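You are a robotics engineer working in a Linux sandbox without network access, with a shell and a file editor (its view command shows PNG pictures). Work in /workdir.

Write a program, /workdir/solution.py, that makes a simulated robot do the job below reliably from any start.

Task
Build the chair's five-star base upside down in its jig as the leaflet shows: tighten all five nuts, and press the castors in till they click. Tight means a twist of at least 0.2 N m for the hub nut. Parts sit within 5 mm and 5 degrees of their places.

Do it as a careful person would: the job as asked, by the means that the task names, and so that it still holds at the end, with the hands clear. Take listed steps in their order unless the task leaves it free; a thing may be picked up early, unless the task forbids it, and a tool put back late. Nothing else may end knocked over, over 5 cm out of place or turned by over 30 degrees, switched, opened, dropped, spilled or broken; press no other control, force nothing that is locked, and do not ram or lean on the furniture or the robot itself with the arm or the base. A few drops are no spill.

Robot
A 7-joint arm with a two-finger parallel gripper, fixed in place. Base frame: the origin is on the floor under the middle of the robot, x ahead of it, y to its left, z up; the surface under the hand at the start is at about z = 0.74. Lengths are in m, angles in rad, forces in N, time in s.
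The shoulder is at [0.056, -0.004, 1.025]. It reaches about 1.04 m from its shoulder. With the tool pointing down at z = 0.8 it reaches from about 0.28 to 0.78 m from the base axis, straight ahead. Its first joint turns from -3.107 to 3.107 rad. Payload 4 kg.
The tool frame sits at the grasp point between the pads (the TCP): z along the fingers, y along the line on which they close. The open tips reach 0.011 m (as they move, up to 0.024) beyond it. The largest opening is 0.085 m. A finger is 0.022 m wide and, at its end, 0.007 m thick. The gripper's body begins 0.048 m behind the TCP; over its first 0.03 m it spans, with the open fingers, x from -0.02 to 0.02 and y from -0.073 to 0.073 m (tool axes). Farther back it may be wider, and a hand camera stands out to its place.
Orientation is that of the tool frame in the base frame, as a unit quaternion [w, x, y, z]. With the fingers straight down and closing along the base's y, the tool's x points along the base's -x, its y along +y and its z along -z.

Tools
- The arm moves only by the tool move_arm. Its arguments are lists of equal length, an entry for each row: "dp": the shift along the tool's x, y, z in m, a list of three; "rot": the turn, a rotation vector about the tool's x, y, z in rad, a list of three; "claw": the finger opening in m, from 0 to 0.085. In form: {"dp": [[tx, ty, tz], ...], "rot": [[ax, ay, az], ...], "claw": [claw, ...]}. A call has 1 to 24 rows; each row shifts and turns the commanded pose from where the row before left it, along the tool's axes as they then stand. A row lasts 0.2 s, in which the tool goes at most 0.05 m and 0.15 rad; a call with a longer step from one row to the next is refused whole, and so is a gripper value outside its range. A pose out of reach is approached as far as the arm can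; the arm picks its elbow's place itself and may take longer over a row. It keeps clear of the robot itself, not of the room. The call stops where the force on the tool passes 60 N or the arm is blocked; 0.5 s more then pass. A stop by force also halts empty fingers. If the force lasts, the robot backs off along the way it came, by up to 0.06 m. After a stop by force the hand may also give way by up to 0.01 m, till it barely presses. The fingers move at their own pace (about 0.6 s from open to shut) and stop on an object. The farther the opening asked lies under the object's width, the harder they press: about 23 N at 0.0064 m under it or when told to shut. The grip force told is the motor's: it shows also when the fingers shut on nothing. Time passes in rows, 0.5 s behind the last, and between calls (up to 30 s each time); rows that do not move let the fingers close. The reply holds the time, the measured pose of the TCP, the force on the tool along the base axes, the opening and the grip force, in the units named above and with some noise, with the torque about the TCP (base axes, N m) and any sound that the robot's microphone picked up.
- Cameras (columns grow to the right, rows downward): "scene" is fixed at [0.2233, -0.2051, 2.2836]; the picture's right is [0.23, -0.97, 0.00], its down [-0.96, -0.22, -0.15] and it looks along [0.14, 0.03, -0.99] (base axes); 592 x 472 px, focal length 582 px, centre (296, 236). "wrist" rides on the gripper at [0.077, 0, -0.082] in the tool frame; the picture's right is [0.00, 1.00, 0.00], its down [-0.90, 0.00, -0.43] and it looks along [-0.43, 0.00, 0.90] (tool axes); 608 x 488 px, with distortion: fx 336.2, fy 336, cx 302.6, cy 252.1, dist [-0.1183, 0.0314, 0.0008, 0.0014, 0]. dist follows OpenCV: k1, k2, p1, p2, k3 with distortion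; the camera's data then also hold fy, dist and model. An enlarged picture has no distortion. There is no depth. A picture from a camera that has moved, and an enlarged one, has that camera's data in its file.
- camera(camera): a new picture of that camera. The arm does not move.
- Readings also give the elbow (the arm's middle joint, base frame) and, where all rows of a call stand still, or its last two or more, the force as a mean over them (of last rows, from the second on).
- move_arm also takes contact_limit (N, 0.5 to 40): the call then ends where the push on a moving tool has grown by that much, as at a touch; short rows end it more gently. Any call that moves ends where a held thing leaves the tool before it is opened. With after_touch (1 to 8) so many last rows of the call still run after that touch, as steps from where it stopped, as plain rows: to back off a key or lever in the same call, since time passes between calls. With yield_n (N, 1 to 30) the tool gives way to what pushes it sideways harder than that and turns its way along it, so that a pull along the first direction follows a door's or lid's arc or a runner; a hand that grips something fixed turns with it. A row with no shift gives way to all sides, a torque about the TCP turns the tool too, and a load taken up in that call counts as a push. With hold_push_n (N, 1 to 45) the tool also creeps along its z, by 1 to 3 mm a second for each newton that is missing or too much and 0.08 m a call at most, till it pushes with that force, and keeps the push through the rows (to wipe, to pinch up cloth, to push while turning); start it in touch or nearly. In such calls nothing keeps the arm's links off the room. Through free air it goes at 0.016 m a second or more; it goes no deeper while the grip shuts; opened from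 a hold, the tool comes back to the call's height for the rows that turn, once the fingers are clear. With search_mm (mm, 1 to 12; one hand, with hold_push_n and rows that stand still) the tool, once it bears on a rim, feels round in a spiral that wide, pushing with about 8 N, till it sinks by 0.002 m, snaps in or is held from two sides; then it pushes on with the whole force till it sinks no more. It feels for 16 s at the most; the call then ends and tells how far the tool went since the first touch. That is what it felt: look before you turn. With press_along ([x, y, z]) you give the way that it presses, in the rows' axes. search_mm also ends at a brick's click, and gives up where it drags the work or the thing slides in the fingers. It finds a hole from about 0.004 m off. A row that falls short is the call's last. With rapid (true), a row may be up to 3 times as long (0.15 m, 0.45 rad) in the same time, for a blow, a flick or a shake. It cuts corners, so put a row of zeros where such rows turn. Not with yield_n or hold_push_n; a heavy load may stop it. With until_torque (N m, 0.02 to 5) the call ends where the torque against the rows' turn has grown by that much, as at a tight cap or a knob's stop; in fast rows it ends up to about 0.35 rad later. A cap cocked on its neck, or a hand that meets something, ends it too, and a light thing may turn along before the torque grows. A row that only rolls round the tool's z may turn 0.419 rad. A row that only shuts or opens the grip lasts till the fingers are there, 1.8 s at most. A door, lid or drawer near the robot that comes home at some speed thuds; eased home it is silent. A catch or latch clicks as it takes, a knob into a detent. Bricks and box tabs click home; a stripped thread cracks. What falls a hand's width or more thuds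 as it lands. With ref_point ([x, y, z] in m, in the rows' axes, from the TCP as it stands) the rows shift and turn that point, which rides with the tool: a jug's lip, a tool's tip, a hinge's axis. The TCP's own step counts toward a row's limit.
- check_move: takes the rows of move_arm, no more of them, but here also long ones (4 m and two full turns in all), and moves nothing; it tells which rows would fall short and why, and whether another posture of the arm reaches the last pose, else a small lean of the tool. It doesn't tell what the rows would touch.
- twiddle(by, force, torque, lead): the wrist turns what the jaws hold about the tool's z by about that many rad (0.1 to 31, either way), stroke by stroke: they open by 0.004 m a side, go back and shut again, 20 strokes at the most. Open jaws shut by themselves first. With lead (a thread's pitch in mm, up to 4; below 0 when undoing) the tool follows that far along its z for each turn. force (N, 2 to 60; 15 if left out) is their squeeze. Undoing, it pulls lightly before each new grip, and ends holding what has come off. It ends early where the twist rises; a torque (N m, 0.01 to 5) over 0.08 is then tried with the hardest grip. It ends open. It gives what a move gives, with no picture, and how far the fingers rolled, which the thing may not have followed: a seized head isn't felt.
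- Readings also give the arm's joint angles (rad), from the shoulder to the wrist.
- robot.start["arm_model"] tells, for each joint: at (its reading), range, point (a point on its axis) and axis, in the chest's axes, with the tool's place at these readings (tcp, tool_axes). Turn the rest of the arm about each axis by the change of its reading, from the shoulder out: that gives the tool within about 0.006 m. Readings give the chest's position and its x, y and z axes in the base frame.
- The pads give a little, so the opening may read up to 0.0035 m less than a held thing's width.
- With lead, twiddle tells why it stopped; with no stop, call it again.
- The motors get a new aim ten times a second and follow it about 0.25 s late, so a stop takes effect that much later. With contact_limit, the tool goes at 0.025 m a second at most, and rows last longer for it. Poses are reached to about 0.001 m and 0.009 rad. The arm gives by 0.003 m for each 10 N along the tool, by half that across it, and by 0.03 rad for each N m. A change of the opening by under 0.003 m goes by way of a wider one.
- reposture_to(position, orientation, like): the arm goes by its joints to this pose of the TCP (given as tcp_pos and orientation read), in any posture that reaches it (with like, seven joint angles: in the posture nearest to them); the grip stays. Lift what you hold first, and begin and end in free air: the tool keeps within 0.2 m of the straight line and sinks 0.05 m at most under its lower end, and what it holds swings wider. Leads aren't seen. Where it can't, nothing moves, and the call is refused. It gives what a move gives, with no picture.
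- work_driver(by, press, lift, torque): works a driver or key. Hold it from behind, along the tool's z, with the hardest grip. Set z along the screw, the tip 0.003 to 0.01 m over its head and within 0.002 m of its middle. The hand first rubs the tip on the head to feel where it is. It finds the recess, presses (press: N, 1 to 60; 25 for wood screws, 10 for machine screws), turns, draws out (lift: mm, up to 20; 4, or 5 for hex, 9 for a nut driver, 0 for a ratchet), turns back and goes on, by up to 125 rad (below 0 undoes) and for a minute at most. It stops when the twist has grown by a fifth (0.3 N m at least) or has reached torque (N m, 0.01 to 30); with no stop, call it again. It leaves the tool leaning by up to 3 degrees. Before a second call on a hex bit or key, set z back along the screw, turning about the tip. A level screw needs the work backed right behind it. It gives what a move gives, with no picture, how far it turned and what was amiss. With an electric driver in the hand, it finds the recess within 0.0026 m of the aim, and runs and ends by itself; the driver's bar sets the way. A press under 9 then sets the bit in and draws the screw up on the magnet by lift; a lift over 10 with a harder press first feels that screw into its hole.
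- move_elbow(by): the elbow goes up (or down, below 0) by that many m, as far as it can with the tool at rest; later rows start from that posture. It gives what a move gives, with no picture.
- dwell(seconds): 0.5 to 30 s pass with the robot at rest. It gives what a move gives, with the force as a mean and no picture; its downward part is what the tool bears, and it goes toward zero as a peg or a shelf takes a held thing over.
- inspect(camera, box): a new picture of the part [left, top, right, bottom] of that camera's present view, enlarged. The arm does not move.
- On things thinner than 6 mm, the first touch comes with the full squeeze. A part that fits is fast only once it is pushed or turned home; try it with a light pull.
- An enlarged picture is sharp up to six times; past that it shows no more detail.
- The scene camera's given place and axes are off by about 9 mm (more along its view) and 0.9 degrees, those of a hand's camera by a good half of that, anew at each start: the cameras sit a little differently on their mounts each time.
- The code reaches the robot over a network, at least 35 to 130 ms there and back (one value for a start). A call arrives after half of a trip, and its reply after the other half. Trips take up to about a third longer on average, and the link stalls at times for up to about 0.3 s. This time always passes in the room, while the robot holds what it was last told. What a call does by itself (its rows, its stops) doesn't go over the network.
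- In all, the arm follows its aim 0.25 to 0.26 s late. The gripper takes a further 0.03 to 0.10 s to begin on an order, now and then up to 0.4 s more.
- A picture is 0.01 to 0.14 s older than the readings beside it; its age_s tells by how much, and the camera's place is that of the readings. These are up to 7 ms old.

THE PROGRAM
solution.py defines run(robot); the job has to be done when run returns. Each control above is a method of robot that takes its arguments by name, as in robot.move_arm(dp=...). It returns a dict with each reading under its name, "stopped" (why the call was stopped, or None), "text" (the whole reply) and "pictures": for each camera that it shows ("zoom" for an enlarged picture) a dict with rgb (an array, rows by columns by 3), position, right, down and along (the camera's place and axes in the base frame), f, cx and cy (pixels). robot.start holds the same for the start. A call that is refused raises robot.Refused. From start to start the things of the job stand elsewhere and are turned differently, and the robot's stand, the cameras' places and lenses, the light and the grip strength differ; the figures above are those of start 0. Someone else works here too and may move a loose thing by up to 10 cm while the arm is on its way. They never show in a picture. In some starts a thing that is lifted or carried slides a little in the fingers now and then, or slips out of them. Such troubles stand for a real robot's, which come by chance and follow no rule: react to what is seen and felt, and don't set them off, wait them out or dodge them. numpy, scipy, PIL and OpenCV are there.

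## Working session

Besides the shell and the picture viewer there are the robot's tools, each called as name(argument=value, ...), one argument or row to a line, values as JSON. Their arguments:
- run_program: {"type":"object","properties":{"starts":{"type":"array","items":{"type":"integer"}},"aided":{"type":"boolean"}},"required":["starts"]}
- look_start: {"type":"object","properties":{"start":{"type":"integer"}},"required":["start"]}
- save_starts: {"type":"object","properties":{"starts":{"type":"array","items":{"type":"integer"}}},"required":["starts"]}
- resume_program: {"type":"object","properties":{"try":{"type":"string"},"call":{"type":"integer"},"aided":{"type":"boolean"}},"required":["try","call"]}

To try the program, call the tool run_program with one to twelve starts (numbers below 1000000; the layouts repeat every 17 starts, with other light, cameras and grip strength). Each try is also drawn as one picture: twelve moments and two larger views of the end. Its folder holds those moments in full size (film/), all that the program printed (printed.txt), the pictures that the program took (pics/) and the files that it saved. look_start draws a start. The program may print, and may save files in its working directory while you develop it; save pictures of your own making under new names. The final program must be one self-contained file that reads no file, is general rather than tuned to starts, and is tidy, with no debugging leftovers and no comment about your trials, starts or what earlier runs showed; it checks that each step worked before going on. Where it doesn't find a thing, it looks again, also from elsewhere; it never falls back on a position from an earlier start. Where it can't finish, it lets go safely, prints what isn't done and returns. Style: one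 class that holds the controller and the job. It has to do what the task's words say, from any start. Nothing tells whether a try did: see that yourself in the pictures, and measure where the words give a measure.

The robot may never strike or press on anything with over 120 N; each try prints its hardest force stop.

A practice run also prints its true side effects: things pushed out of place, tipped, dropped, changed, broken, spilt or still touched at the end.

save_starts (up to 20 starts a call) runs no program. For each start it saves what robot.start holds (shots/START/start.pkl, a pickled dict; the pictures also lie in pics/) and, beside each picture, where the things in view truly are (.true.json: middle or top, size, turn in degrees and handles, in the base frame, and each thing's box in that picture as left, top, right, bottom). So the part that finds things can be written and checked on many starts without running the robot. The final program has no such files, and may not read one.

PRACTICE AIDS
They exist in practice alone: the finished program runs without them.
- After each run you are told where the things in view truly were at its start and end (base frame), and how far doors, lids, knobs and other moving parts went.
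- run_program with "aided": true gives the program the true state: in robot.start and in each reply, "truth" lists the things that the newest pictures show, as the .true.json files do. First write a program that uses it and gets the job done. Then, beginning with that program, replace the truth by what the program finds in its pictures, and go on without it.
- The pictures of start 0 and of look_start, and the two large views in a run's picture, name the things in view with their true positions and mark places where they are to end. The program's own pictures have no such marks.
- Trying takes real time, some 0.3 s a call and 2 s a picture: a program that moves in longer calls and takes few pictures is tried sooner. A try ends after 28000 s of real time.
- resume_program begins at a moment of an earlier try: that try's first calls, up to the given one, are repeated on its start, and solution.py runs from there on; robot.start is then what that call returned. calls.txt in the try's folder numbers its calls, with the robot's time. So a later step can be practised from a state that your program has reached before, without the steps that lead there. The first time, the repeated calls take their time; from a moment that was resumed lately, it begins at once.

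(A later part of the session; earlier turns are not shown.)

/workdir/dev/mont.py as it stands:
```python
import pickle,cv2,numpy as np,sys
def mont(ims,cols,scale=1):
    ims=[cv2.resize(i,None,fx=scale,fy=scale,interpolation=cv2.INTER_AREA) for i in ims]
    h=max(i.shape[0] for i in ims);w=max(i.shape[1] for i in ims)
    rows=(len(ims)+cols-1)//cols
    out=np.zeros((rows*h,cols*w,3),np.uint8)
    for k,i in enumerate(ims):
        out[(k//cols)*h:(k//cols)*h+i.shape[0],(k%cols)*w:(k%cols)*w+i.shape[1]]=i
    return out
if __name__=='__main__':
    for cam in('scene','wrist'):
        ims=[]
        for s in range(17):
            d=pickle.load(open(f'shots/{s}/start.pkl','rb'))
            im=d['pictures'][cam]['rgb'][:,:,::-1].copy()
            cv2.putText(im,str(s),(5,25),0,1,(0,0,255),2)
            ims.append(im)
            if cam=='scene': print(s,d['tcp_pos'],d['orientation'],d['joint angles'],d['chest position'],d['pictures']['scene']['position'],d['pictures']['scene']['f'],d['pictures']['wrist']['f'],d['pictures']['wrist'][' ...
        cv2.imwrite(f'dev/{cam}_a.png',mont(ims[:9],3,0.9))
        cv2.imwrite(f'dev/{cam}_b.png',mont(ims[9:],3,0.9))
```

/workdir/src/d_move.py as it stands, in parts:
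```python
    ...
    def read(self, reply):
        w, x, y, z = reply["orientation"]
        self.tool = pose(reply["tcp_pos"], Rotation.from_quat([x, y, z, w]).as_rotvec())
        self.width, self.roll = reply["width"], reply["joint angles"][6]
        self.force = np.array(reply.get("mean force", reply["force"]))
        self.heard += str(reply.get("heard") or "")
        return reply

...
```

```bash
cd /workdir && cat src/f_hand* src/g_job*; cat dev/build.py dev/r2.py dev/off.py dev/notes.py
```

```text
    # Handling

    def crowding(self, model, frame, things):
        """Cost of how near a model comes to these things; infinite where it touches one."""
        least = min((gap(model, frame, thing.kind.model, thing.frame) for thing in things
                     if norm(thing.frame[:2, 3] - frame[:2, 3]) < 0.45), default=1.0)
        return np.inf if least < 0.0005 else (100 * max(0.0, 0.003 - least)) ** 2

    def grasps(self, thing, hand):
        """Ways to take a thing, easiest first: cost, tool pose, and the grip once the thing has squared up to the pads."""
        kind, ways = thing.kind, []
        styles = list(product(np.linspace(-1.2, 1.2, 41), (1.0, 0.7, 0.35)))
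        local = np.array([hand_pose((0, 0, 0), 0.0, lean) @ pose((bite * kind.bite - fingertip(kind.width)) * UP)
                          for lean, bite in styles])
        shallow = np.array([0.15 * (1 - bite) for _, bite in styles])
        for (point, line), sign in product(kind.holds, (1, -1)):
            across = sign * thing.frame[:3, :3] @ line
            if abs(across[2]) > 0.55:
                continue
            heading, slope = np.arctan2(-across[0], across[1]), np.arcsin(across[2])
            square = pose(placed(thing.frame, point), heading * UP) @ pose(turn=(slope, 0, 0))
            grips = inv(square @ local) @ thing.frame
            for side in np.unique(np.linspace(-1, 1, 11) * kind.side):
                tools = square @ pose(turn=(side, 0, 0)) @ local
                costs = strain(tools) + shallow + side ** 2
                usable = np.isfinite(costs) & (self.lowest(hand, tools) > 0.0022)
                ways += [(costs[k], tools[k], grips[k], point) for k in np.nonzero(usable)[0]]
        return sorted(ways, key=lambda way: way[0])

    def lowest(self, model, frames):
        """Height over the table of a model's lowest point, for an array of its poses."""
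        return (frames[:, 2, :3] @ model.corners.T).min(1) + frames[:, 2, 3] - self.table

    def landing(self, grip, hand, seats, things, limit=np.inf):
        """Cost and pose of the easiest of these seats for a thing in this grip, raised a little if the hand needs it."""
        tools = seats @ inv(grip)
        lifts = np.maximum(0.0, 0.002 - self.lowest(hand, tools))
        tools[:, 2, 3] += lifts
        costs = np.where(lifts < 0.015, strain(tools) + 20 * lifts, np.inf)
        for k in np.argsort(costs)[:3]:
            cost = costs[k] + self.crowding(hand, tools[k], things) if costs[k] < limit else np.inf
            if cost < limit:
                return cost, tools[k] @ grip
        return np.inf, None

    def plan(self, thing, seats, aimed=True):
        """The easiest grasp that leaves room for the hand where the thing lies and at one of the seats, or None.

        For an aimed move, the camera has to see the thing's pins.
        """
        kind = thing.kind
        hand = self.hand(kind.opening, fingertip(kind.width))
        others = [other for other in self.loose + self.built if other is not thing]
        best, chosen = np.inf, None
        for cost, tool, grip, pinch in self.grasps(thing, hand):
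            if cost >= best:
                break
            if aimed and placed(grip, kind.pins[0])[0] < kind.front:
                continue
            more, seat = self.landing(grip, hand, np.array(seats), others, best - cost)
            if seat is not None:
                cost += more + self.crowding(hand, tool, others + [thing])
                if cost < best:
                    best, chosen = cost, SimpleNamespace(thing=thing, tool=tool, grip=grip, pinch=pinch, seat=seat)
        return chosen

    def nudge(self, target, still=0):
        """One small step to the target's height and most of the way to the rest of it, since small moves overshoot."""
        shift = (target[:3, 3] - self.tool[:3, 3]) * (0.65, 0.65, 1.0)
        return self.straight(pose(shift) @ self.tool @ pose(turn=0.65 * rotation(inv(self.tool) @ target)), still=still)

    def settle(self, target, pins):
        """Nudges the tool until the pins, given in its axes, stand where they would at the target."""
        for tolerance in np.linspace(0.0003, 0.0008, 14):
            error = placed(target, pins) - placed(self.tool, pins)
            askew = norm(rotation(inv(self.tool) @ target))
            if norm(error * (1, 1, 0.4), axis=1).max() < tolerance and askew < 25 * tolerance:
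                break
            self.nudge(target)

    def approach(self, plan):
        """Goes above the thing and measures it from close by. Tells whether the plan still holds."""
        thing, kind = plan.thing, plan.thing.kind
        self.set_claw(kind.opening)
        self.travel(raised(plan.tool, 0.075))
        frame, thing.support = self.recognise(kind, thing.frame, [self.picture()], 0.008)
        self.note("pick", kind, frame, thing.frame, thing.support)
        if thing.support < 0.85 * kind.support:
            self.loose = [other for other in self.loose if other is not thing]
            raise RuntimeError(f"the {kind.name} is no longer where it was seen")
        before, plan.tool, thing.frame = plan.tool, frame @ inv(thing.frame) @ plan.tool, frame
        return norm((plan.tool - before)[:3, 3]) < 0.003 and norm(rotation(inv(before) @ plan.tool)) < 0.15

    def pick(self, plan):
        """Takes the thing from just above it and lifts it clear."""
        thing, kind, tool = plan.thing, plan.thing.kind, plan.tool
        self.straight(raised(tool, 0.06))
        if self.straight(raised(tool, 0.001), contact_limit=4):
            raise RuntimeError(f"the fingers met something above the {kind.name}")
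        self.settle(tool, [(0, 0, 0)])
        self.set_claw(0.0)
        self.follow([], still=2)
        if abs(self.width - kind.width) > 0.004:
            raise RuntimeError(f"the fingers closed to {self.width:.3f} m and not on the {kind.name}")
        offset = (inv(self.tool) @ tool)[:3, 3] * (1, 0, 1)
        self.held = SimpleNamespace(kind=kind, grip=pose(offset) @ plan.grip, pinch=plan.pinch, origin=thing.frame)
        self.loose = [other for other in self.loose if other is not thing]
        self.straight(self.within_reach(raised(self.tool, 0.03)), step=0.008)

    def check_grip(self, view):
        """Measures how the held thing sits in the fingers, where it may have slid or swung."""
        held, kind = self.held, self.held.kind
        pivot = pose(placed(held.grip, held.pinch))
        turn = 0.04 if kind.fold == 1 else 0.08
        grip, support = self.measure(kind.model, view.tool @ held.grip, [view],
                                     (0.003, 0.001, 0.0006, 0.01, 0.04, turn), view.tool @ pivot)
        needed = support + 0.1
        for swing in (0.0, -0.2, 0.2):
            guess = view.tool @ pivot @ pose(turn=(0, swing, 0)) @ inv(pivot) @ held.grip
            wide = self.measure(kind.model, guess, [view], (0.012, 0.0015, 0.01, 0.03, 0.13, turn), view.tool @ pivot)
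            if wide[1] > needed:
                (grip, support), needed = wide, wide[1]
        self.note("grip", kind, inv(view.tool) @ grip, held.grip, support)
        if support < 0.5 * kind.support:
            raise RuntimeError(f"the {kind.name} can't be made out in the fingers")
        held.grip = inv(view.tool) @ grip

    def holding(self, frame):
        """Tool pose that brings the held thing to this pose."""
        return frame @ inv(self.held.grip)

    def lead_in(self, seat):
        """Lowers the held part into the mouth of its close fit in small steps. Tells whether it went in."""
        kind = self.held.kind
        above = self.holding(raised(seat, kind.entry + 0.002))
        self.straight(above, step=0.01)
        self.settle(above, placed(self.held.grip, kind.pins))
        free = self.weigh()
        for depth in np.linspace(-0.0005, 0.0045, 5):
            self.nudge(self.holding(raised(seat, kind.entry - depth)), still=5)
            self.note("lead", kind, self.tool @ self.held.grip, seat, self.force[2] - free)
            if self.force[2] - free > kind.feel:
                return False
        if kind is self.leg:
            self.check_grip(self.picture())
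        return (self.tool @ self.held.grip)[2, 3] < seat[2, 3] + kind.entry - 0.002

    def let_go(self, opening):
        """Opens the fingers and draws them up clear."""
        self.held = None
        self.set_claw(opening)
        self.straight(self.within_reach(raised(self.tool, 0.04)), step=0.015)

    def free_places(self, kind, point):
        """Places on the table where a thing of this kind may rest, the nearest to the point first."""
        spots = [around(bearing, distance, self.table)
                 for bearing, distance in product(np.arange(-1.3, 1.3, 0.07), np.arange(0.32, 0.68, 0.04))]
        for spot in sorted(spots, key=lambda spot: norm(spot - point)):
            frames = [pose(spot, angle * UP) @ pose(-kind.middle * (1, 1, 0))
                      for angle in np.linspace(0, 2 * np.pi, 12, endpoint=False)]
            frames = [frame for frame in frames if self.on_desk(placed(frame, kind.model.corners), 0.03)
                      and all(gap(kind.model, frame, thing.kind.model, thing.frame) >= 0.02
                              for thing in self.loose + self.built)]
            if frames:
                yield frames

    def put_down(self):
        """Sets the held thing down on a free part of the table; a castor goes back where it was."""
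        kind, frame = self.held.kind, self.held.origin
        if kind is not self.castor:
            for frames in self.free_places(kind, self.tool[:3, 3]):
                best = min(frames, key=lambda one: strain(self.holding(one)))
                if strain(self.holding(best)) < np.inf:
                    frame = best
                    break
        try:
            self.travel(self.holding(raised(frame, 0.04)))
            self.straight(self.holding(frame), step=0.003, contact_limit=4)
        finally:
            if self.held:
                self.loose.append(SimpleNamespace(kind=kind, frame=frame, support=1.0))
                self.let_go(kind.opening)

    # The job

    def mounted(self, kind, place=0):
        return next((thing for thing in self.built if thing.kind is kind and thing.place == place), None)

    def seat(self, kind, place):
        """Where a part belongs, and the thing that it is fitted to. A nut's seat is the start of the thread."""
        jig, hub = self.mounted(self.jig), self.mounted(self.hub)
        if kind is self.hub:
            return raised(jig.frame, 0.012), jig
        if kind is self.plate:
            return raised(hub.frame, 0.04), hub
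        if kind is self.castor:
            leg = self.mounted(self.leg, place)
            return leg.frame @ pose((LEG_LENGTH, 0, 0.0165)), leg
        stud = hub.frame @ spin(place * FIFTH) @ pose((STUD_CIRCLE, 0, 0))
        if kind is self.nut:
            return raised(stud, 0.046 + THREAD), hub
        way = placed(jig.frame @ spin(place * FIFTH), (STUD_CIRCLE + LEG_LENGTH, 0, 0)) - stud[:3, 3]
        return pose(stud[:3, 3] + 0.008 * UP, np.arctan2(way[1], way[0]) * UP), hub

    def others(self, thing):
        return [(other.kind.model, other.frame) for other in self.built[1:] if other is not thing]

    def refresh(self, base, views, cover=()):
        """Measures again a mounted thing that has some play in its seat."""
        if base.kind is not self.jig:
            frame, support = self.measure(base.kind.model, base.frame, views, (0.002, 0.002, 0, 0, 0, 0.015),
                                          pose(placed(base.frame, base.kind.middle)), self.others(base) + list(cover))
            self.note("base", base.kind, frame, base.frame, support)
            if support > 0.6 * base.kind.support:
                base.frame = frame

    def fetch(self, kind, seat):
        """Takes a part of this kind with a grip that suits the seat. Returns how it is turned there."""
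        if not any(thing.kind is kind for thing in self.loose):
            self.take_stock([kind], self.survey())
        seats = [seat @ spin(2 * np.pi * k / kind.fold) for k in range(kind.fold)]
        for _ in range(4):
            things = sorted((thing for thing in self.loose if thing.kind is kind),
                            key=lambda thing: -polar(placed(thing.frame, kind.middle))[1])
            plan = next(filter(None, (self.plan(thing, seats) for thing in things)), None)
            if plan is None:
                break
            if self.approach(plan):
                self.pick(plan)
                return inv(seat) @ plan.seat
        raise RuntimeError(f"no {kind.name} was found where the hand can take it")

    def insert(self, place, turn):
        """Carries the held part over its seat, aims by the camera and lowers it in. Returns the seat."""
        kind = self.held.kind
        seat, base = self.seat(kind, place)
        self.travel(self.holding(raised(seat @ turn, kind.entry + 0.02)))
        for offset in 0.0012 * np.array([(0, 0), (0, 0), (-1, 0), (1, 0), (0, 1), (0, -1), (-2, 0), (2, 0)]):
            view = self.picture()
            self.check_grip(view)
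            self.refresh(base, [view], [(kind.model, view.tool @ self.held.grip)])
            seat = self.seat(kind, place)[0] @ turn
            if kind is self.nut:
                seat = seat @ spin(yaw(self.tool @ self.held.grip) - yaw(seat))
            if not in_reach(self.holding(seat)):
                break
            if self.lead_in(seat @ pose((*offset, 0))):
                return seat
            self.straight(raised(self.tool, 0.02), step=0.01)
        raise RuntimeError(f"the {kind.name} did not go in")

    def lower(self, seat):
        """Lowers the held part until its seat bears it."""
        kind = self.held.kind
        self.straight(self.holding(raised(seat, 0.002)), step=0.004, contact_limit=5)
        self.nudge(self.holding(raised(seat, -0.0003)), still=3)
        self.note("low", kind, self.tool @ self.held.grip, seat, self.force[2])

    def click(self, seat):
        """Presses the held castor down in small steps until it snaps in."""
        self.heard = ""
        self.straight(self.holding(raised(seat, 0.006)), step=0.003, contact_limit=12)
        for _ in range(12):
            self.note("click", self.castor, self.tool @ self.held.grip, seat, self.force[2])
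            if "snap" in self.heard or "click" in self.heard:
                return True
            if self.force[2] > 17:
                break
            self.follow([raised(self.tool, -0.0012)], still=2)
        return False

    def tighten(self, place):
        """Runs a nut down its stud and tightens it. Tells whether the twist rose as asked."""
        seat = self.seat(self.nut, place)[0]
        tool = hand_pose(raised(seat, 0.003 + fingertip(self.nut.width))[:3, 3], yaw(self.tool))
        self.straight(tool, step=0.01)
        self.settle(tool, [(0, 0, 0)])
        rolled = 0.0
        for _ in range(5):
            reply = self.read(self.robot.twiddle(by=min(31.0, 52 - rolled), lead=PITCH_MM, torque=0.27))
            self.claw = self.width
            rolled += reply["fingers rolled"]
            self.note("twiddle", self.nut, self.tool, seat, (rolled, reply["stopped"]))
            if reply["stopped"] or rolled > 50:
                break
        return "torque" in (reply["stopped"] or "")

    def review(self, thing):
        """Looks at a mounted part from two sides. Tells whether it sits in its place."""
        kind = thing.kind
        seat, base = self.seat(kind, thing.place)
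        if kind is self.nut:
            seat = raised(seat, -THREAD)
        centre = placed(seat, kind.middle)
        size = norm(kind.model.corners - kind.middle, axis=1).max()
        turns = (1.5, -1.5) if self.roll > 0 else (-1.5, 1.5)
        views = [self.look_at((centre + seat[:3, 3]) / 2, 0.17 + size, polar(centre)[0] + turn, -0.05) for turn in turns]
        self.refresh(base, views)
        frame, support = self.measure(kind.model, seat, views, (0.004, 0.004, 0.005, 0.06, 0.06, kind.twist),
                                      pose(centre), self.others(thing))
        self.note("review", kind, frame, seat, support)
        thing.frame = frame
        rise = placed(frame, kind.model.corners)[:, 2] - placed(seat, kind.model.corners)[:, 2]
        if support < 0.7 * kind.support or norm(placed(frame, kind.middle) - centre) > 0.0035 or rise.max() > 0.003:
            return False
        thing.frame = pose((*frame[:2, 3], seat[2, 3]), yaw(frame) * UP)
        return True

    def mount(self, kind, place):
        turn = self.fetch(kind, self.seat(kind, place)[0])
        seat = self.insert(place, turn)
        done = True
        if kind is self.castor:
            done = self.click(seat)
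        else:
            self.lower(seat)
        thing = SimpleNamespace(kind=kind, frame=seat, place=place)
        self.built.append(thing)
        if kind is self.nut:
            self.held = None
            self.set_claw(kind.opening)
            done = self.tighten(place)
        self.let_go(kind.opening)
        if not (self.review(thing) and done):
            self.built.pop()
            raise RuntimeError(f"the {kind.name} is not home")

    def recover(self, kind):
        """Frees the hand after a failed step and looks at what lies about now."""
        if self.held:
            self.put_down()
        else:
            self.let_go(kind.opening)
        self.set_claw(OPEN)
        self.take_stock(self.kinds, self.survey())

    def work(self):
        self.take_stock(self.kinds, self.find_jig())
        jig = self.mounted(self.jig)
        arms = sorted(range(5), key=lambda k: -polar(placed(jig.frame @ spin(k * FIFTH), (0.27, 0, 0)))[1])
        steps = [(self.hub, 0), *((self.leg, k) for k in arms), (self.plate, 0),
                 *((self.nut, k) for k in (0, 2, 4, 1, 3)), *((self.castor, k) for k in arms)]
        for kind, place in steps:
            for attempt in range(4):
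                try:
                    if attempt:
                        self.recover(kind)
                    self.mount(kind, place)
                    break
                except RuntimeError as trouble:
                    print(f"{kind.name} {place + 1}: {trouble}")
            else:
                print("giving up")
                return
        self.travel(raised(self.tool, 0.1))

import glob
def source(extra=''):
    parts=['a_head','c_class','d_move','b_see','e_find','f_hand','g_job']
    import os
    return ''.join(open(f'src/{p}.py').read() for p in parts if os.path.exists(f'src/{p}.py')).rstrip()+'\n'+extra
#MAIN
import sys
open('solution.py','w').write(source(''.join('\n\n'+open(f).read() for f in sys.argv[1:])))
def _note(self,tag,kind,a,b,val):
    d=inv(b)@a if tag!='grip' else a@inv(b)
    if tag=='grip':
        t=(placed(a,kind.pins[0] if kind.fold==1 else (0,0,0))-placed(b,kind.pins[0] if kind.fold==1 else (0,0,0)))
    else: t=a[:3,3]-b[:3,3]
    print(f"{self.robot.t:7.1f} #{self.robot.n} {tag:7s} {kind.name:6s} d {np.round(t*1000,1)} r {np.round(rotation(d),3)} {np.round(val,2) if not isinstance(val,tuple) else val} w {self.width:.4f}")
    self.log.append(dict(tag=tag,kind=kind.name,a=a,b=b,pic=len(self.pics)-1))
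ChairBase.note=_note
class _Count:
    def __init__(s,r): s.r=r;s.n=0;s.t=0;s.Refused=r.Refused;s.start=r.start
    def __getattr__(s,k):
        f=getattr(s.r,k)
        def g(**kw):
            s.n+=1;r=f(**kw);s.t=r.get('t',s.t)
            if r.get('heard') or (r.get('stopped') and k!='twiddle'): print(f"{s.t:7.1f} #{s.n}   {k}: heard {r.get('heard')} stopped {r.get('stopped')} F {r.get('force')}")
            return r
        return g
def _setup(robot):
    np.set_printoptions(precision=4,suppress=True,linewidth=200)
    b=ChairBase(_Count(robot));b.log=[];b.pics=[];pic=b.picture
    def picture():
        v=pic();b.pics.append((b.tool,b.width,b.robot.n));return v
    b.picture=picture
    stock=b.take_stock
    def take_stock(kinds,views):
        stock(kinds,views)
        for k in kinds: print('   ',k.name,[(*placed(t.frame,k.middle)[:2].round(3).tolist(),round(float(yaw(t.frame)),2),round(float(t.support),2)) for t in b.loose if t.kind is k])
    b.take_stock=take_stock
    return b
def _save(b):
    import pickle
    pickle.dump(dict(log=[p[:2] for p in b.pics],calls=[p[2] for p in b.pics],notes=b.log,cal=b.correction,jig=b.built[0].frame if b.built else None,tint=b.table_tint,cam=b.camera_in_tool,desk=b.desk),open('state.pkl','wb'))
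def run(robot):
    b=_setup(robot)
    try: b.work()
    finally: _save(b)
"""offline harness: loads pieces of the program with a fake robot"""
import sys,glob,json,pickle,os,time
sys.path.insert(0,'dev')
from mont import mont
import numpy as np,cv2
np.set_printoptions(precision=4,suppress=True,linewidth=200)
if os.path.exists('src/c_class.py'):
    exec(open('dev/build.py').read().split('#MAIN')[0]);exec(compile(source(),'solution','exec'))
else:
    exec(open('src/a_head.py').read()+'class ChairBase:\n'+open('src/b_see.py').read())
MOUNT=np.eye(4)
_s=pickle.load(open('shots/0/start.pkl','rb'))
def campose(d):
    m=pose(d['position']);m[:3,:3]=Rotation.from_matrix(np.array([d['right'],d['down'],d['along']]).T).as_matrix();return m
def toolpose(r):
    w,x,y,z=r['orientation'];return pose(r['tcp_pos'],Rotation.from_quat([x,y,z,w]).as_rotvec())
MOUNT=inv(toolpose(_s))@campose(_s['pictures']['wrist'])
class Fake:
    def camera(s,camera): return {'pictures':{'wrist':s.d}}
def blank(cal=None):
    b=ChairBase.__new__(ChairBase);b.robot=Fake();b.chance=np.random.default_rng(0);b.correction=np.eye(4)
    if cal is not None: b.correction=pose(cal[3:6],cal[:3])
    return b
def view_of(b,d,width=.085,mount=None):
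    b.robot.d=d;b.tool=campose(d)@inv(MOUNT if mount is None else mount);b.width=width;v=b.picture();v.rgb=d['rgb'];return v
def pic(run,n):
    f=glob.glob(f'runs/{run}*/pics/{n:03d}_*.json')[0];d=json.load(open(f));d['rgb']=cv2.imread(f[:-4]+'png')[:,:,::-1].copy();return d
def draw(b,v,items,cover=(),zoom=1):
    im=cv2.resize(np.ascontiguousarray(v.rgb[:,:,::-1]),None,fx=zoom,fy=zoom,interpolation=cv2.INTER_CUBIC)
    for k,(m,T) in enumerate(items):
        e=b.outline(m,T,v,cover)
        for u in b.pixels(v,placed(inv(b.eye(v))@T,e[:,0])): cv2.circle(im,tuple((((u+.5)*zoom-.5)*16).round().astype(int)),12,[(0,0,255),(255,0,255),(0,255,255),(255,0,0)][k%4],-1,cv2.LINE_AA,4)
    return im
def show(T): return np.r_[T[:3,3],rotation(T@spin(-yaw(T)))[:2],yaw(T)]
def replay(run):
    st=pickle.load(open(f'runs/{run}/state.pkl','rb'));b=blank();b.correction=st['cal'];b.table_tint=st['tint'];b.table=st['jig'][2,3];b.camera_in_tool=st['cam']
    b.jig,*b.kinds=part_kinds();b.hub,b.leg,b.plate,b.nut,b.castor=b.kinds;b.desk=st.get('desk');b.note=lambda *a:None
    b.built=[SimpleNamespace(kind=b.jig,frame=st['jig'],place=0)];b.loose=[];b.held=None
    fs=[f for f in sorted(glob.glob(f'runs/{run}/pics/*.json'),key=lambda f:int(os.path.basename(f).split('_')[0])) if '/000_' not in f and 'true' not in f and 'scene' not in f];V=[]
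    for f,(tool,w) in zip(fs,st['log']):
        d=json.load(open(f));d['rgb']=cv2.imread(f[:-4]+'png')[:,:,::-1].copy();b.robot.d=d;b.tool=tool;b.width=w;v=b.picture();v.rgb=d['rgb'];V.append(v)
    return b,V,st
# notes.py run out idx... | list
exec(open('dev/off.py').read())
run=sys.argv[1];b,V,st=replay(run);K={k.name:k for k in b.kinds}
if len(sys.argv)==2:
    for i,n in enumerate(st['notes']):
        if n['tag'] not in('lead','low','click'): print(i,n['tag'],n['kind'],'pic',n['pic'],'call',st['calls'][n['pic']])
else:
    ims=[]
    for c in sys.argv[2:]:
        c=int(c);p=st['calls'].index(c);v=V[p];it=[]
        for n in st['notes']:
            if n['pic']==p and n['tag'] in('pick','grip','base','review') or n['pic']==p+1 and n['tag']=='review':
                it.append((K[n['kind']].model,v.tool@n['a'] if n['tag']=='grip' else n['a']))
        im=draw(b,v,it,zoom=1.3);cv2.putText(im,str(c),(5,25),0,1,(0,0,255),2);ims.append(im)
    cv2.imwrite('dev/v.png',mont(ims,min(len(ims),2 if len(ims)<5 else 3),1 if len(ims)<5 else .75))
```

```bash
cd /workdir && ls runs runs/018* && ls shots/0 && python3 -c "
import json,glob
for f in glob.glob('shots/0/**/*.true.json',recursive=True)+glob.glob('pics/*scene*.true.json')[:1]:
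    print(f);print(open(f).read()[:2500])
"; cat runs/018*/printed.txt | head -120
```

```text
runs:
002_start0
003_start0
004_start0
005_start0
006_start0
007_start0
008_start0
009_start0
010_start0
011_start0
012_start0
013_start0
014_start0
015_start0
016_start0
016_start2
017_start0
018_start0
018_start2
018_start5
019_start2

runs/018_start0:
calls.txt
film
film.png
pics
printed.txt
solution.py
state.pkl

runs/018_start2:
calls.txt
film
film.png
pics
printed.txt
solution.py
state.pkl

runs/018_start5:
calls.txt
film
film.png
pics
printed.txt
solution.py
state.pkl
pics
start.pkl
shots/0/pics/000_wrist.true.json
{"time_s": 0.0, "things": [{"name": "base hub", "centre": [0.717, -0.482, 0.769], "size": [0.176, 0.17, 0.059], "yaw": -51.0, "tilt": 0, "foot_top_z": [0.74, 0.799], "box": [155, 360, 259, 454]}, {"name": "clamp plate", "centre": [0.473, -0.608, 0.751], "size": [0.176, 0.17, 0.022], "yaw": -92.0, "tilt": 0, "foot_top_z": [0.74, 0.762], "box": [26, 206, 148, 320]}, {"name": "chair leg", "centre": [0.397, 0.238, 0.759], "size": [0.234, 0.03, 0.038], "yaw": 87.0, "tilt": 0, "foot_top_z": [0.74, 0.778], "box": [623, 211, 628, 224]}, {"name": "chair leg", "centre": [0.457, 0.294, 0.759], "size": [0.234, 0.03, 0.038], "yaw": 92.0, "tilt": 0, "foot_top_z": [0.74, 0.778]}, {"name": "chair leg", "centre": [0.522, 0.296, 0.759], "size": [0.234, 0.03, 0.038], "yaw": 93.0, "tilt": 0, "foot_top_z": [0.74, 0.778], "box": [620, 292, 628, 311]}, {"name": "chair leg", "centre": [0.597, 0.274, 0.759], "size": [0.234, 0.03, 0.038], "yaw": 92.0, "tilt": 0, "foot_top_z": [0.74, 0.778], "box": [589, 327, 627, 356]}, {"name": "chair leg", "centre": [0.738, 0.19, 0.759], "size": [0.234, 0.03, 0.038], "yaw": 117.0, "tilt": 0, "foot_top_z": [0.74, 0.778], "box": [527, 375, 626, 425]},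 {"name": "hub nut", "centre": [0.282, -0.036, 0.747], "size": [0.026, 0.026, 0.014], "yaw": -74.0, "tilt": 0, "foot_top_z": [0.74, 0.754], "box": [532, 108, 559, 134]}, {"name": "twin castor", "centre": [0.33, -0.367, 0.791], "size": [0.054, 0.052, 0.088], "yaw": -5.0, "tilt": 3, "foot_top_z": [0.745, 0.836], "box": [214, 135, 273, 200]}, {"name": "hub nut", "centre": [0.431, 0.09, 0.747], "size": [0.026, 0.026, 0.014], "yaw": -83.0, "tilt": 0, "foot_top_z": [0.74, 0.754], "box": [587, 231, 610, 252]}, {"name": "twin castor", "centre": [0.33, -0.445, 0.791], "size": [0.054, 0.052, 0.088], "yaw": 0.0, "tilt": 3, "foot_top_z": [0.745, 0.836], "box": [131, 136, 198, 200]}, {"name": "hub nut", "centre": [0.292, 0.078, 0.747], "size": [0.026, 0.026, 0.014], "yaw": -107.0, "tilt": 0, "foot_top_z": [0.74, 0.754], "box": [617, 126, 626, 146]}, {"name": "twin castor", "centre": [0.33, -0.523, 0.791], "size": [0.054, 0.052, 0.088], "yaw": 5.0, "tilt": 3, "foot_top_z": [0.745, 0.836], "box": [54, 138, 129, 202]}, {"name": "hub nut", "centre": [0.401, 0.026, 0.747], "size": [0.026, 0.026, 0.014], "yaw": -83.0, "tilt": 0, "foot_top_z": [0.74, 0.754], "box": [552, 209, 576, 230]}, {"name": "twin castor", "centre": [0.33, -0.607, 0.791], "size": [0.054, 0.052, 0.088], "yaw": -5.0, "tilt": 3, "foot_top_z": [0.745, 0.
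shots/0/pics/000_scene.true.json
{"time_s": 0.0, "things": [{"name": "base hub", "centre": [0.717, -0.482, 0.769], "size": [0.176, 0.17, 0.059], "yaw": -51.0, "tilt": 0, "foot_top_z": [0.74, 0.799], "box": [403, 137, 468, 199]}, {"name": "clamp plate", "centre": [0.473, -0.608, 0.751], "size": [0.176, 0.17, 0.022], "yaw": -92.0, "tilt": 0, "foot_top_z": [0.74, 0.762], "box": [429, 233, 494, 299]}, {"name": "chair leg", "centre": [0.397, 0.238, 0.759], "size": [0.234, 0.03, 0.038], "yaw": 87.0, "tilt": 0, "foot_top_z": [0.74, 0.778], "box": [107, 204, 194, 239]}, {"name": "chair leg", "centre": [0.457, 0.294, 0.759], "size": [0.234, 0.03, 0.038], "yaw": 92.0, "tilt": 0, "foot_top_z": [0.74, 0.778], "box": [92, 181, 181, 210]}, {"name": "chair leg", "centre": [0.522, 0.296, 0.759], "size": [0.234, 0.03, 0.038], "yaw": 93.0, "tilt": 0, "foot_top_z": [0.74, 0.778], "box": [99, 159, 187, 186]}, {"name": "chair leg", "centre": [0.597, 0.274, 0.759], "size": [0.234, 0.03, 0.038], "yaw": 92.0, "tilt": 0, "foot_top_z": [0.74, 0.778], "box": [114, 134, 201, 164]}, {"name": "chair leg", "centre": [0.738, 0.19, 0.759], "size": [0.234, 0.03, 0.038], "yaw": 117.0, "tilt": 0, "foot_top_z": [0.74, 0.778], "box": [158, 92, 243, 123]}, {"name": "hub nut", "centre": [0.282, -0.036, 0.747], "size": [0.026, 0.026, 0.014], "yaw": -74.0, "tilt": 0, "foot_top_z": [0.74, 0.754], "box": [234, 282, 244, 292]}, {"name": "twin castor", "centre": [0.33, -0.367, 0.791], "size": [0.054, 0.052, 0.088], "yaw": -5.0, "tilt": 3, "foot_top_z": [0.745, 0.836]}, {"name": "hub nut", "centre": [0.431, 0.09, 0.747], "size": [0.026, 0.026, 0.014], "yaw": -83.0, "tilt": 0, "foot_top_z": [0.74, 0.754], "box": [203, 218, 213, 228]}, {"name": "twin castor", "centre": [0.33, -0.445, 0.791], "size": [0.054, 0.052, 0.088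], "yaw": 0.0, "tilt": 3, "foot_top_z": [0.745, 0.836], "box": [385, 295, 409, 316]}, {"name": "hub nut", "centre": [0.292, 0.078, 0.747], "size": [0.026, 0.026, 0.014], "yaw": -107.0, "tilt": 0, "foot_top_z": [0.74, 0.754], "box": [194, 269, 204, 278]}, {"name": "twin castor", "centre": [0.33, -0.523, 0.791], "size": [0.054, 0.052, 0.088], "yaw": 5.0, "tilt": 3, "foot_top_z": [0.745, 0.836], "box": [416, 300, 439, 323]}, {"name": "hub nut", "centre": [0.401, 0.026, 0.747], "size": [0.026, 0.026, 0.014], "yaw": -83.0, "tilt": 0, "foot_top_z": [0.74, 0.754], "box": [223, 234, 233, 244]}, {"name": "twin castor", "centre": [0.33, -0.607, 0.791], "size": [0.054, 0.052, 0.088], "yaw": -5.0, "tilt": 3, "foot_top_z": [0.745, 0.8
    hub [(0.724, -0.476, 0.05, 0.85)]
    leg [(0.457, 0.295, 1.61, 0.67), (0.522, 0.297, 1.63, 0.66), (0.597, 0.275, 1.6, 0.65), (0.737, 0.191, 2.05, 0.62), (0.398, 0.238, 1.52, 0.59)]
    clamp plate [(0.481, -0.607, 0.59, 0.74)]
    nut [(0.4, 0.026, -0.02, 0.81), (0.282, -0.037, -0.06, 0.78), (0.292, 0.077, 0.03, 0.78), (0.346, 0.09, 0.04, 0.76), (0.431, 0.089, 0.02, 0.71)]
    castor [(0.328, -0.445, 0.0, 0.81), (0.328, -0.523, 0.09, 0.81), (0.329, -0.606, -0.08, 0.79), (0.329, -0.685, 0.01, 0.73), (0.327, -0.366, -0.09, 0.71)]
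   63.5 #26 pick    hub    d [-0.3 -1.6 -0. ] r [0.    0.    0.003] 0.699999988079071 w 0.0719
   74.0 #33   move_arm: heard None stopped stopped in row 4: the arm was blocked; the commanded pose is now the measured one F [-0.7, -0.7, -4.7]
   78.4 #35 grip    hub    d [ 0.4 -0.3  0.5] r [0.002 0.02  0.011] 0.7599999904632568 w 0.0580
   87.7 #42 lead    hub    d [-0.2 -0.   7.8] r [ 0.002  0.004 -0.   ] -0.09 w 0.0580
   89.5 #43 lead    hub    d [0.4 0.  5.7] r [-0.001 -0.005  0.   ] 0.11 w 0.0580
   91.3 #44 lead    hub    d [0.4 0.  5.7] r [-0.001 -0.005  0.   ] -0.18 w 0.0580
   93.2 #45 lead    hub    d [-0.4  0.6  3.1] r [ 0.003  0.005 -0.   ] 0.16 w 0.0580
   95.1 #46 lead    hub    d [-0.4  0.6  3.2] r [ 0.003  0.005 -0.   ] -0.04 w 0.0580
   97.4 #48 low     hub    d [ 0.5 -0.7 -0.2] r [-0.004 -0.005  0.002] -4.33 w 0.0580
  110.4 #55 review  hub    d [ 0.1 -0.2 -0.5] r [-0.002 -0.001  0.007] 0.6700000166893005 w 0.0729
  117.0 #58 pick    leg    d [ 1.5 -0.6  0. ] r [0.    0.    0.005] 0.699999988079071 w 0.0417
  141.0 #74 grip    leg    d [-0.2  1.1 -0.5] r [ 0.001  0.013 -0.002] 0.6600000262260437 w 0.0279
  141.0 #74 base    hub    d [ 0.2 -0.2  0. ] r [ 0.     0.    -0.001] 0.9800000190734863 w 0.0279
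  150.3 #80 lead    leg    d [-0.  -0.2 52.6] r [-0.     0.002  0.003] -0.1 w 0.0279
  152.1 #81 lead    leg    d [-0.5  0.6 51.1] r [-0.     0.002 -0.005] -0.03 w 0.0279
  153.9 #82 lead    leg    d [ 0.4 -0.1 49. ] r [ 0.004 -0.005  0.001] 0.0 w 0.0279
  155.8 #83 lead    leg    d [ 0.1  0.3 48. ] r [-0.004 -0.001  0.001] 0.05 w 0.0279
  157.6 #84 lead    leg    d [ 0.2 -0.1 47. ] r [-0.004 -0.001  0.001] -0.01 w 0.0279
  157.6 #85 grip    leg    d [0.1 0.1 0.1] r [0.    0.003 0.   ] 0.5899999737739563 w 0.0279
  163.4 #87 low     leg    d [-0.5  1.  -0.6] r [ 0.001 -0.001  0.   ] -1.92 w 0.0279
  176.2 #94 base    hub    d [-0.3 -0.4  0. ] r [ 0.     0.    -0.004] 0.8100000023841858 w 0.0424
  176.2 #94 review  leg    d [-1.3 -0.4 -1.2] r [-0.034 -0.007  0.002] 0.6200000047683716 w 0.0424
  180.7 #96 pick    leg    d [ 0.8 -0.5  0. ] r [0.    0.    0.002] 0.75 w 0.0424
  195.1 #106 grip    leg    d [ 0.8 -0.1 -0.7] r [-0.     0.016 -0.005] 0.6100000143051147 w 0.0281
  195.1 #106 base    hub    d [0.7 0.5 0. ] r [0.    0.    0.002] 0.9399999976158142 w 0.0281
  205.8 #115 lead    leg    d [ 0.3 -0.6 51.9] r [ 0.005 -0.003  0.003] 0.07 w 0.0281
  207.7 #116 lead    leg    d [ 0.3 -0.1 50.5] r [-0.003 -0.     0.003] -0.22 w 0.0281
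  209.5 #117 lead    leg    d [ 0.1  0.1 49.3] r [ 0.003 -0.002 -0.003] 0.3 w 0.0281
  211.4 #118 lead    leg    d [ 0.   0.3 47.6] r [ 0.003 -0.002 -0.003] 0.01 w 0.0281
  213.2 #119 lead    leg    d [-0.8  0.3 47. ] r [ 0.003 -0.002 -0.003] 0.21 w 0.0281
  213.2 #120 grip    leg    d [-0.1 -0.3 -0.1] r [-0.001  0.003  0.001] 0.6399999856948853 w 0.0281
  218.4 #122 low     leg    d [ 0.3 -1.2 -0.3] r [-0.004 -0.003  0.003] -2.38 w 0.0281
  230.7 #129 base    hub    d [-0.  -0.4  0. ] r [ 0.     0.    -0.003] 0.7599999904632568 w 0.0425
  230.7 #129 review  leg    d [-0.2 -0.4 -0.2] r [ 0.024 -0.005  0.001] 0.6200000047683716 w 0.0425
  238.4 #132 pick    leg    d [ 0.8 -0.2  0. ] r [0.    0.    0.004] 0.7200000286102295 w 0.0425
  260.3 #148 grip    leg    d [ 2.   1.1 -0.2] r [ 0.003  0.028 -0.003] 0.6899999976158142 w 0.0281
  260.3 #148 base    hub    d [-0.4  0.5  0. ] r [ 0.     0.    -0.001] 0.8999999761581421 w 0.0281
  269.4 #155 lead    leg    d [ 0.  -0.6 51.5] r [-0.001 -0.004 -0.005] 0.01 w 0.0281
  271.2 #156 lead    leg    d [ 0.5  0.2 51.1] r [-0.004  0.003  0.005] 0.07 w 0.0281
  273.1 #157 lead    leg    d [ 0.3  0.5 49.5] r [ 0.002  0.004 -0.002] -0.2 w 0.0281
  274.9 #158 lead    leg    d [-0.1  0.5 48.3] r [ 0.002  0.004 -0.002] -0.33 w 0.0281
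  276.7 #159 lead    leg    d [ 0.1  0.3 47.3] r [ 0.    -0.005  0.005] 0.27 w 0.0281
  276.7 #160 grip    leg    d [-0.2  0.  -0.8] r [-0.     0.008 -0.001] 0.7099999785423279 w 0.0281
  281.7 #162 low     leg    d [-0.5 -0.6 -0.7] r [-0.002 -0.002 -0.003] -2.78 w 0.0281
  292.8 #169 base    hub    d [-0.7 -0.2  0. ] r [0.    0.    0.001] 0.7099999785423279 w 0.0424
  292.8 #169 review  leg    d [-1.1 -1.  -0.9] r [-0.009 -0.003 -0.004] 0.6899999976158142 w 0.0424
  297.5 #171 pick    leg    d [0.2 0.1 0. ] r [0.    0.    0.001] 0.7300000190734863 w 0.0424
  315.4 #185 grip    leg    d [ 1. -1. -0.] r [-0.     0.005 -0.007] 0.6499999761581421 w 0.0279
  315.4 #185 base    hub    d [ 0.9 -0.2  0. ] r [0.    0.    0.004] 0.6700000166893005 w 0.0279
  325.5 #193 lead    leg    d [ 0.  -0.4 52.8] r [ 0.007 -0.    -0.   ] -0.36 w 0.0279
  327.3 #194 lead    leg    d [ 0.2 -0.2 50.5] r [-0.001 -0.001  0.003] -0.32 w 0.0279
  329.2 #195 lead    leg    d [ 0.1 -0.1 49.6] r [-0.001 -0.001  0.003] -0.01 w 0.0279
  331.0 #196 lead    leg    d [-0.   0.5 47.9] r [-0.002  0.001  0.003] -0.32 w 0.0279
  332.8 #197 lead    leg    d [-0.4 -0.8 47.2] r [-0.002  0.001 -0.006] -0.39 w 0.0279
  332.8 #198 grip    leg    d [-0.2  0.   0. ] r [0.    0.003 0.001] 0.6899999976158142 w 0.0279
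  337.7 #200 low     leg    d [-0.5  0.5  0.2] r [-0.001 -0.    -0.006] -2.6 w 0.0279
  348.9 #207 base    hub    d [0.5 0.1 0. ] r [ 0.     0.    -0.003] 0.7300000190734863 w 0.0423
  348.9 #207 review  leg    d [-0.5  0.7 -0.8] r [ 0.013 -0.007 -0.004] 0.7200000286102295 w 0.0423
  356.6 #210 pick    leg    d [ 0.9  0.1 -0. ] r [0.    0.    0.004] 0.7599999904632568 w 0.0423
  369.5 #218 grip    leg    d [ 2.  -0.3 -0.6] r [-0.005  0.031 -0.002] 0.6600000262260437 w 0.0279
  369.5 #218 base    hub    d [-0.9  0.   0. ] r [0.    0.    0.002] 0.9200000166893005 w 0.0279
  381.9 #229 lead    leg    d [ 0.1  0.1 52.2] r [-0.001 -0.001 -0.003] -0.34 w 0.0279
  383.8 #230 lead    leg    d [ 0.4 -0.  50.2] r [-0.001 -0.001 -0.003] -0.02 w 0.0279
  385.6 #231 lead    leg    d [ 0.2  0.5 49.5] r [-0.001 -0.001  0.007] -0.18 w 0.0279
  387.5 #232 lead    leg    d [ 0.1 -0.5 49.5] r [-0.003  0.009 -0.003] -0.88 w 0.0279
  389.3 #233 lead    leg    d [ 0.2 -0.7 47.5] r [ 0.001  0.003 -0.001] -0.17 w 0.0279
  389.3 #234 grip    leg    d [ 0.  -0.1 -0.8] r [-0.001  0.008  0.001] 0.6600000262260437 w 0.0279
  394.1 #236 low     leg    d [-0.2  0.3 -0.3] r [-0.002 -0.003  0.005] -2.0 w 0.0279
  407.9 #243 base    hub    d [-0.   0.5  0. ] r [ 0.     0.    -0.003] 0.7200000286102295 w 0.0423
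  407.9 #243 review  leg    d [-0.9 -0.8 -1. ] r [ 0.05  -0.01   0.007] 0.5899999737739563 w 0.0423
leg 3: the leg is not home
    hub []
    leg []
    clamp plate [(0.482, -0.607, 0.59, 0.7)]
    nut [(0.402, 0.026, -0.01, 0.8), (0.283, -0.037, -0.03, 0.75), (0.292, 0.077, 0.05, 0.75), (0.347, 0.09, 0.04, 0.8), (0.431, 0.09, 0.01, 0.72)]
    castor [(0.328, -0.445, -0.0, 0.67), (0.329, -0.523, 0.08, 0.61), (0.329, -0.606, -0.08, 0.59), (0.329, -0.685, 0.0, 0.66), (0.327, -0.366, -0.09, 0.74)]
    leg []
leg 3: no leg was found where the hand can take it
    hub []
    leg []
    clamp plate [(0.481, -0.607, 0.6, 0.74)]
    nut [(0.4, 0.026, 0.03, 0.78), (0.282, -0.037, -0.02, 0.81), (0.292, 0.077, 0.02, 0.74), (0.346, 0.089, 0.08, 0.71), (0.431, 0.089, 0.0, 0.74)]
    castor [(0.328, -0.445, -0.0, 0.81), (0.328, -0.523, 0.09, 0.81), (0.329, -0.606, -0.08, 0.75), (0.329, -0.685, 0.01, 0.7), (0.327, -0.366, -0.09, 0.7)]
    leg []
leg 3: no leg was found where the hand can take it
    hub []
    leg []
    clamp plate [(0.481, -0.607, 0.6, 0.74)]
    nut [(0.401, 0.026, 0.03, 0.76), (0.283, -0.037, -0.01, 0.82), (0.293, 0.077, 0.03, 0.8), (0.348, 0.09, 0.13, 0.8), (0.43, 0.089, -0.03, 0.65)]
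    castor [(0.328, -0.445, 0.01, 0.72), (0.328, -0.524, 0.1, 0.71), (0.329, -0.606, -0.08, 0.75), (0.329, -0.685, 0.01, 0.7), (0.328, -0.367, -0.08, 0.7)]
    leg [(0.404, -0.14, 3.1, 0.51)]
  611.6 #345 pick    leg    d [-205.2    4.9    0. ] r [-0.    -0.    -3.073] 0.30000001192092896 w 0.0423
leg 3: the leg is no longer where it was seen
giving up
    hub [(0.73, -0.334, 0.23, 0.81)]
    leg [(0.511, 0.525, 1.54, 0.7), (0.606, 0.396, 1.46, 0.69), (0.424, 0.507, 1.58, 0.66), (0.734, 0.39, 1.7, 0.64), (0.369, 0.53, 1.53, 0.58)]
    clamp plate [(0.493, -0.384, 0.47, 0.65)]
    nut [(0.301, 0.286, 0.01, 0.83), (0.311, 0.135, 0.03, 0.83), (0.341, 0.35, -0.03, 0.81), (0.409, 0.113, -0.07, 0.8), (0.308, 0.411, 0.02, 0.8)]
    castor [(0.327, -0.406, -0.08, 0.75), (0.328, -0.485, 0.0, 0.74), (0.327, -0.166, -0.1, 0.67), (0.327, -0.323, 0.09, 0.65), (0.327, -0.245, 0.01, 0.64)]
   76.7 #28 pick    hub    d [ 1.  -1.1  0. ] r [0.    0.    0.002] 0.6200000047683716 w 0.0720
   94.2 #40 grip    hub    d [-0.  -0.2 -0.1] r [0.    0.003 0.001] 0.7699999809265137 w 0.0573
  105.9 #50 lead    hub    d [1. 0. 8.] r [-0.003  0.002  0.001] -0.02 w 0.0573
  107.7 #51 lead    hub    d [-0.  -0.2  6. ] r [-0.003  0.002  0.001] 0.21 w 0.0573
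  109.6 #52 lead    hub    d [-0.7  0.   5. ] r [ 0.005 -0.001 -0.001] 0.18 w 0.0573
  111.4 #53 lead    hub    d [ 0.6 -0.2  4. ] r [-0.002  0.004  0.001] 0.23 w 0.0573
  113.3 #54 lead    hub    d [-0.5 -0.3  2.1] r [-0.002  0.004  0.001] 0.02 w 0.0573
  115.5 #56 low     hub    d [-0.4  0.1  0.6] r [ 0.002 -0.006 -0.001] -6.19 w 0.0573
  128.7 #63 review  hub    d [-0.1 -0.3 -0.5] r [ 0.003 -0.002 -0.003] 0.6399999856948853 w 0.0717
  137.3 #67 pick    leg    d [0.7 0.4 0. ] r [ 0.  0. -0.] 0.6499999761581421 w 0.0421
  150.6 #76 grip    leg    d [ 0.4 -1.8  0.9] r [-0.014  0.01  -0.008] 0.6499999761581421 w 0.0283
  150.6 #76 base    hub    d [ 0.2 -0.5  0. ] r [0.    0.    0.002] 0.9399999976158142 w 0.0283
  160.7 #84 lead    leg    d [ 0.3  0.1 52.6] r [0.005 0.    0.004] -0.13 w 0.0283
  162.6 #85 lead    leg    d [-0.9 -0.1 50.6] r [-0.002  0.005 -0.004] 0.26 w 0.0283
  164.4 #86 lead    leg    d [ 0.3  0.6 49.8] r [ 0.001 -0.003 -0.004] 1.53 w 0.0283
  165.7 #88 grip    leg    d [ 0.1  2.2 -1.1] r [0.002 0.018 0.007] 0.6299999952316284 w 0.0283
```

View /workdir/start0/pics/000_scene.png

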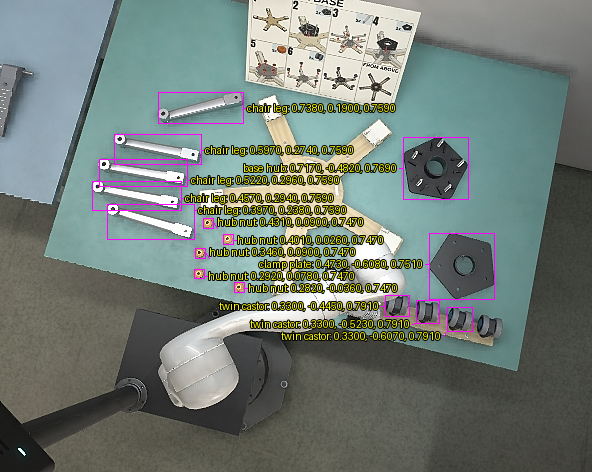

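```bash
cd /workdir && cat runs/018_start5/printed.txt | head -30; grep -n "slip\|left" -B3 -A3 runs/018_start2/printed.txt | head -40; sed -n 25,45p runs/018_start5/calls.txt | cut -c1-250
```

```text
    hub [(0.776, -0.5, 1.19, 0.85)]
    leg [(0.619, 0.259, 1.58, 0.71), (0.703, 0.281, 1.54, 0.7), (0.528, 0.279, 1.47, 0.68), (0.414, 0.314, 1.57, 0.66), (0.356, 0.316, 1.56, 0.62)]
    clamp plate [(0.519, -0.625, 0.72, 0.76)]
    nut [(0.281, 0.124, 0.0, 0.84), (0.279, 0.059, 0.05, 0.83), (0.3, -0.059, 0.02, 0.83), (0.373, -0.023, 0.01, 0.8), (0.377, 0.164, 0.06, 0.74)]
    castor [(0.326, -0.445, -0.01, 0.83), (0.326, -0.606, -0.09, 0.77), (0.326, -0.523, 0.09, 0.75), (0.326, -0.366, -0.09, 0.7), (0.326, -0.685, -0.0, 0.7)]
   62.2 #25 pick    hub    d [0.4 0.4 0. ] r [0.    0.    0.001] 0.7400000095367432 w 0.0719
   79.9 #39   move_arm: heard None stopped stopped in row 4: the arm was blocked; the commanded pose is now the measured one F [0.1, -0.2, -0.4]
   84.5 #40   move_arm: heard None stopped stopped in row 19: the held thing left the tool; the commanded pose is now the measured one F [-0.3, 0.0, 0.4]
hub 1: the hub slipped out of the fingers
    hub []
    leg [(0.618, 0.259, 1.58, 0.7), (0.702, 0.281, 1.54, 0.65), (0.527, 0.279, 1.46, 0.78), (0.413, 0.314, 1.57, 0.69), (0.355, 0.315, 1.56, 0.66)]
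    clamp plate [(0.519, -0.625, 0.72, 0.72)]
    nut [(0.279, 0.124, -0.04, 0.8), (0.277, 0.059, 0.04, 0.78), (0.299, -0.059, 0.02, 0.81), (0.372, -0.023, -0.0, 0.81), (0.376, 0.164, 0.04, 0.69)]
    castor [(0.326, -0.444, 0.0, 0.75), (0.326, -0.606, -0.09, 0.68), (0.326, -0.523, 0.09, 0.66), (0.326, -0.366, -0.09, 0.73), (0.326, -0.684, -0.0, 0.72)]
    hub []
hub 1: no hub was found where the hand can take it
    hub [(0.651, -0.238, 0.8, 0.55)]
    leg [(0.619, 0.259, 1.58, 0.72), (0.703, 0.281, 1.54, 0.69), (0.528, 0.279, 1.47, 0.7), (0.414, 0.314, 1.57, 0.65), (0.356, 0.316, 1.56, 0.62)]
    clamp plate [(0.519, -0.625, 0.72, 0.78)]
    nut [(0.281, 0.124, -0.03, 0.83), (0.279, 0.059, 0.05, 0.8), (0.3, -0.059, 0.04, 0.82), (0.373, -0.023, -0.03, 0.82), (0.377, 0.164, 0.08, 0.71)]
    castor [(0.326, -0.445, -0.01, 0.82), (0.326, -0.606, -0.09, 0.77), (0.326, -0.523, 0.09, 0.73), (0.326, -0.366, -0.09, 0.72), (0.326, -0.685, -0.0, 0.72)]
  190.4 #86 pick    hub    d [-0.1 -0.1  0. ] r [0.    0.    0.004] 0.4099999964237213 w 0.0718
hub 1: the hub is no longer where it was seen
    hub []
    leg [(0.618, 0.259, 1.58, 0.66), (0.702, 0.281, 1.54, 0.66), (0.527, 0.279, 1.46, 0.79), (0.413, 0.314, 1.57, 0.73), (0.355, 0.315, 1.56, 0.67)]
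    clamp plate [(0.519, -0.625, 0.72, 0.76)]
    nut [(0.279, 0.125, -0.09, 0.8), (0.277, 0.06, 0.0, 0.77), (0.299, -0.058, 0.02, 0.8), (0.372, -0.022, -0.04, 0.82), (0.376, 0.164, 0.08, 0.73)]
    castor [(0.326, -0.444, 0.01, 0.75), (0.326, -0.606, -0.09, 0.7), (0.326, -0.523, 0.09, 0.67), (0.326, -0.366, -0.09, 0.76), (0.326, -0.684, -0.0, 0.7)]
    hub []
hub 1: no hub was found where the hand can take it
109-  559.1 #352 base    hub    d [ 0.5 -0.6  0. ] r [ 0.  0. -0.] 0.550000011920929 w 0.0720
110-  559.1 #352 review  clamp plate d [ 0.2  0.4 -0.4] r [-0.005 -0.004  0.004] 0.7799999713897705 w 0.0720
111-  565.7 #355 pick    nut    d [0.6 1.1 0. ] r [0.    0.    0.113] 0.7200000286102295 w 0.0382
112:  580.7 #367   move_arm: heard None stopped stopped in row 7: the held thing left the tool; the commanded pose is now the measured one F [0.7, -0.4, -0.3]
113:nut 1: the nut slipped out of the fingers
114-    hub []
115-    leg []
116-    clamp plate []
25 62.3 s camera
26 63.5 s move_arm
27 66.5 s move_arm
28 67.3 s move_arm
29 68.1 s move_arm
30 69.1 s move_arm
31 69.9 s move_arm
32 70.7 s move_arm
33 71.5 s move_arm
34 72.3 s move_arm
35 73.2 s move_arm
36 74.0 s move_arm
37 76.3 s move_arm
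38 78.0 s move_arm
39 79.9 s move_arm
40 84.5 s move_arm
41 86.6 s move_arm
42 87.8 s move_arm
43 88.8 s move_arm
44 93.3 s move_arm
45 93.4 s camera
```

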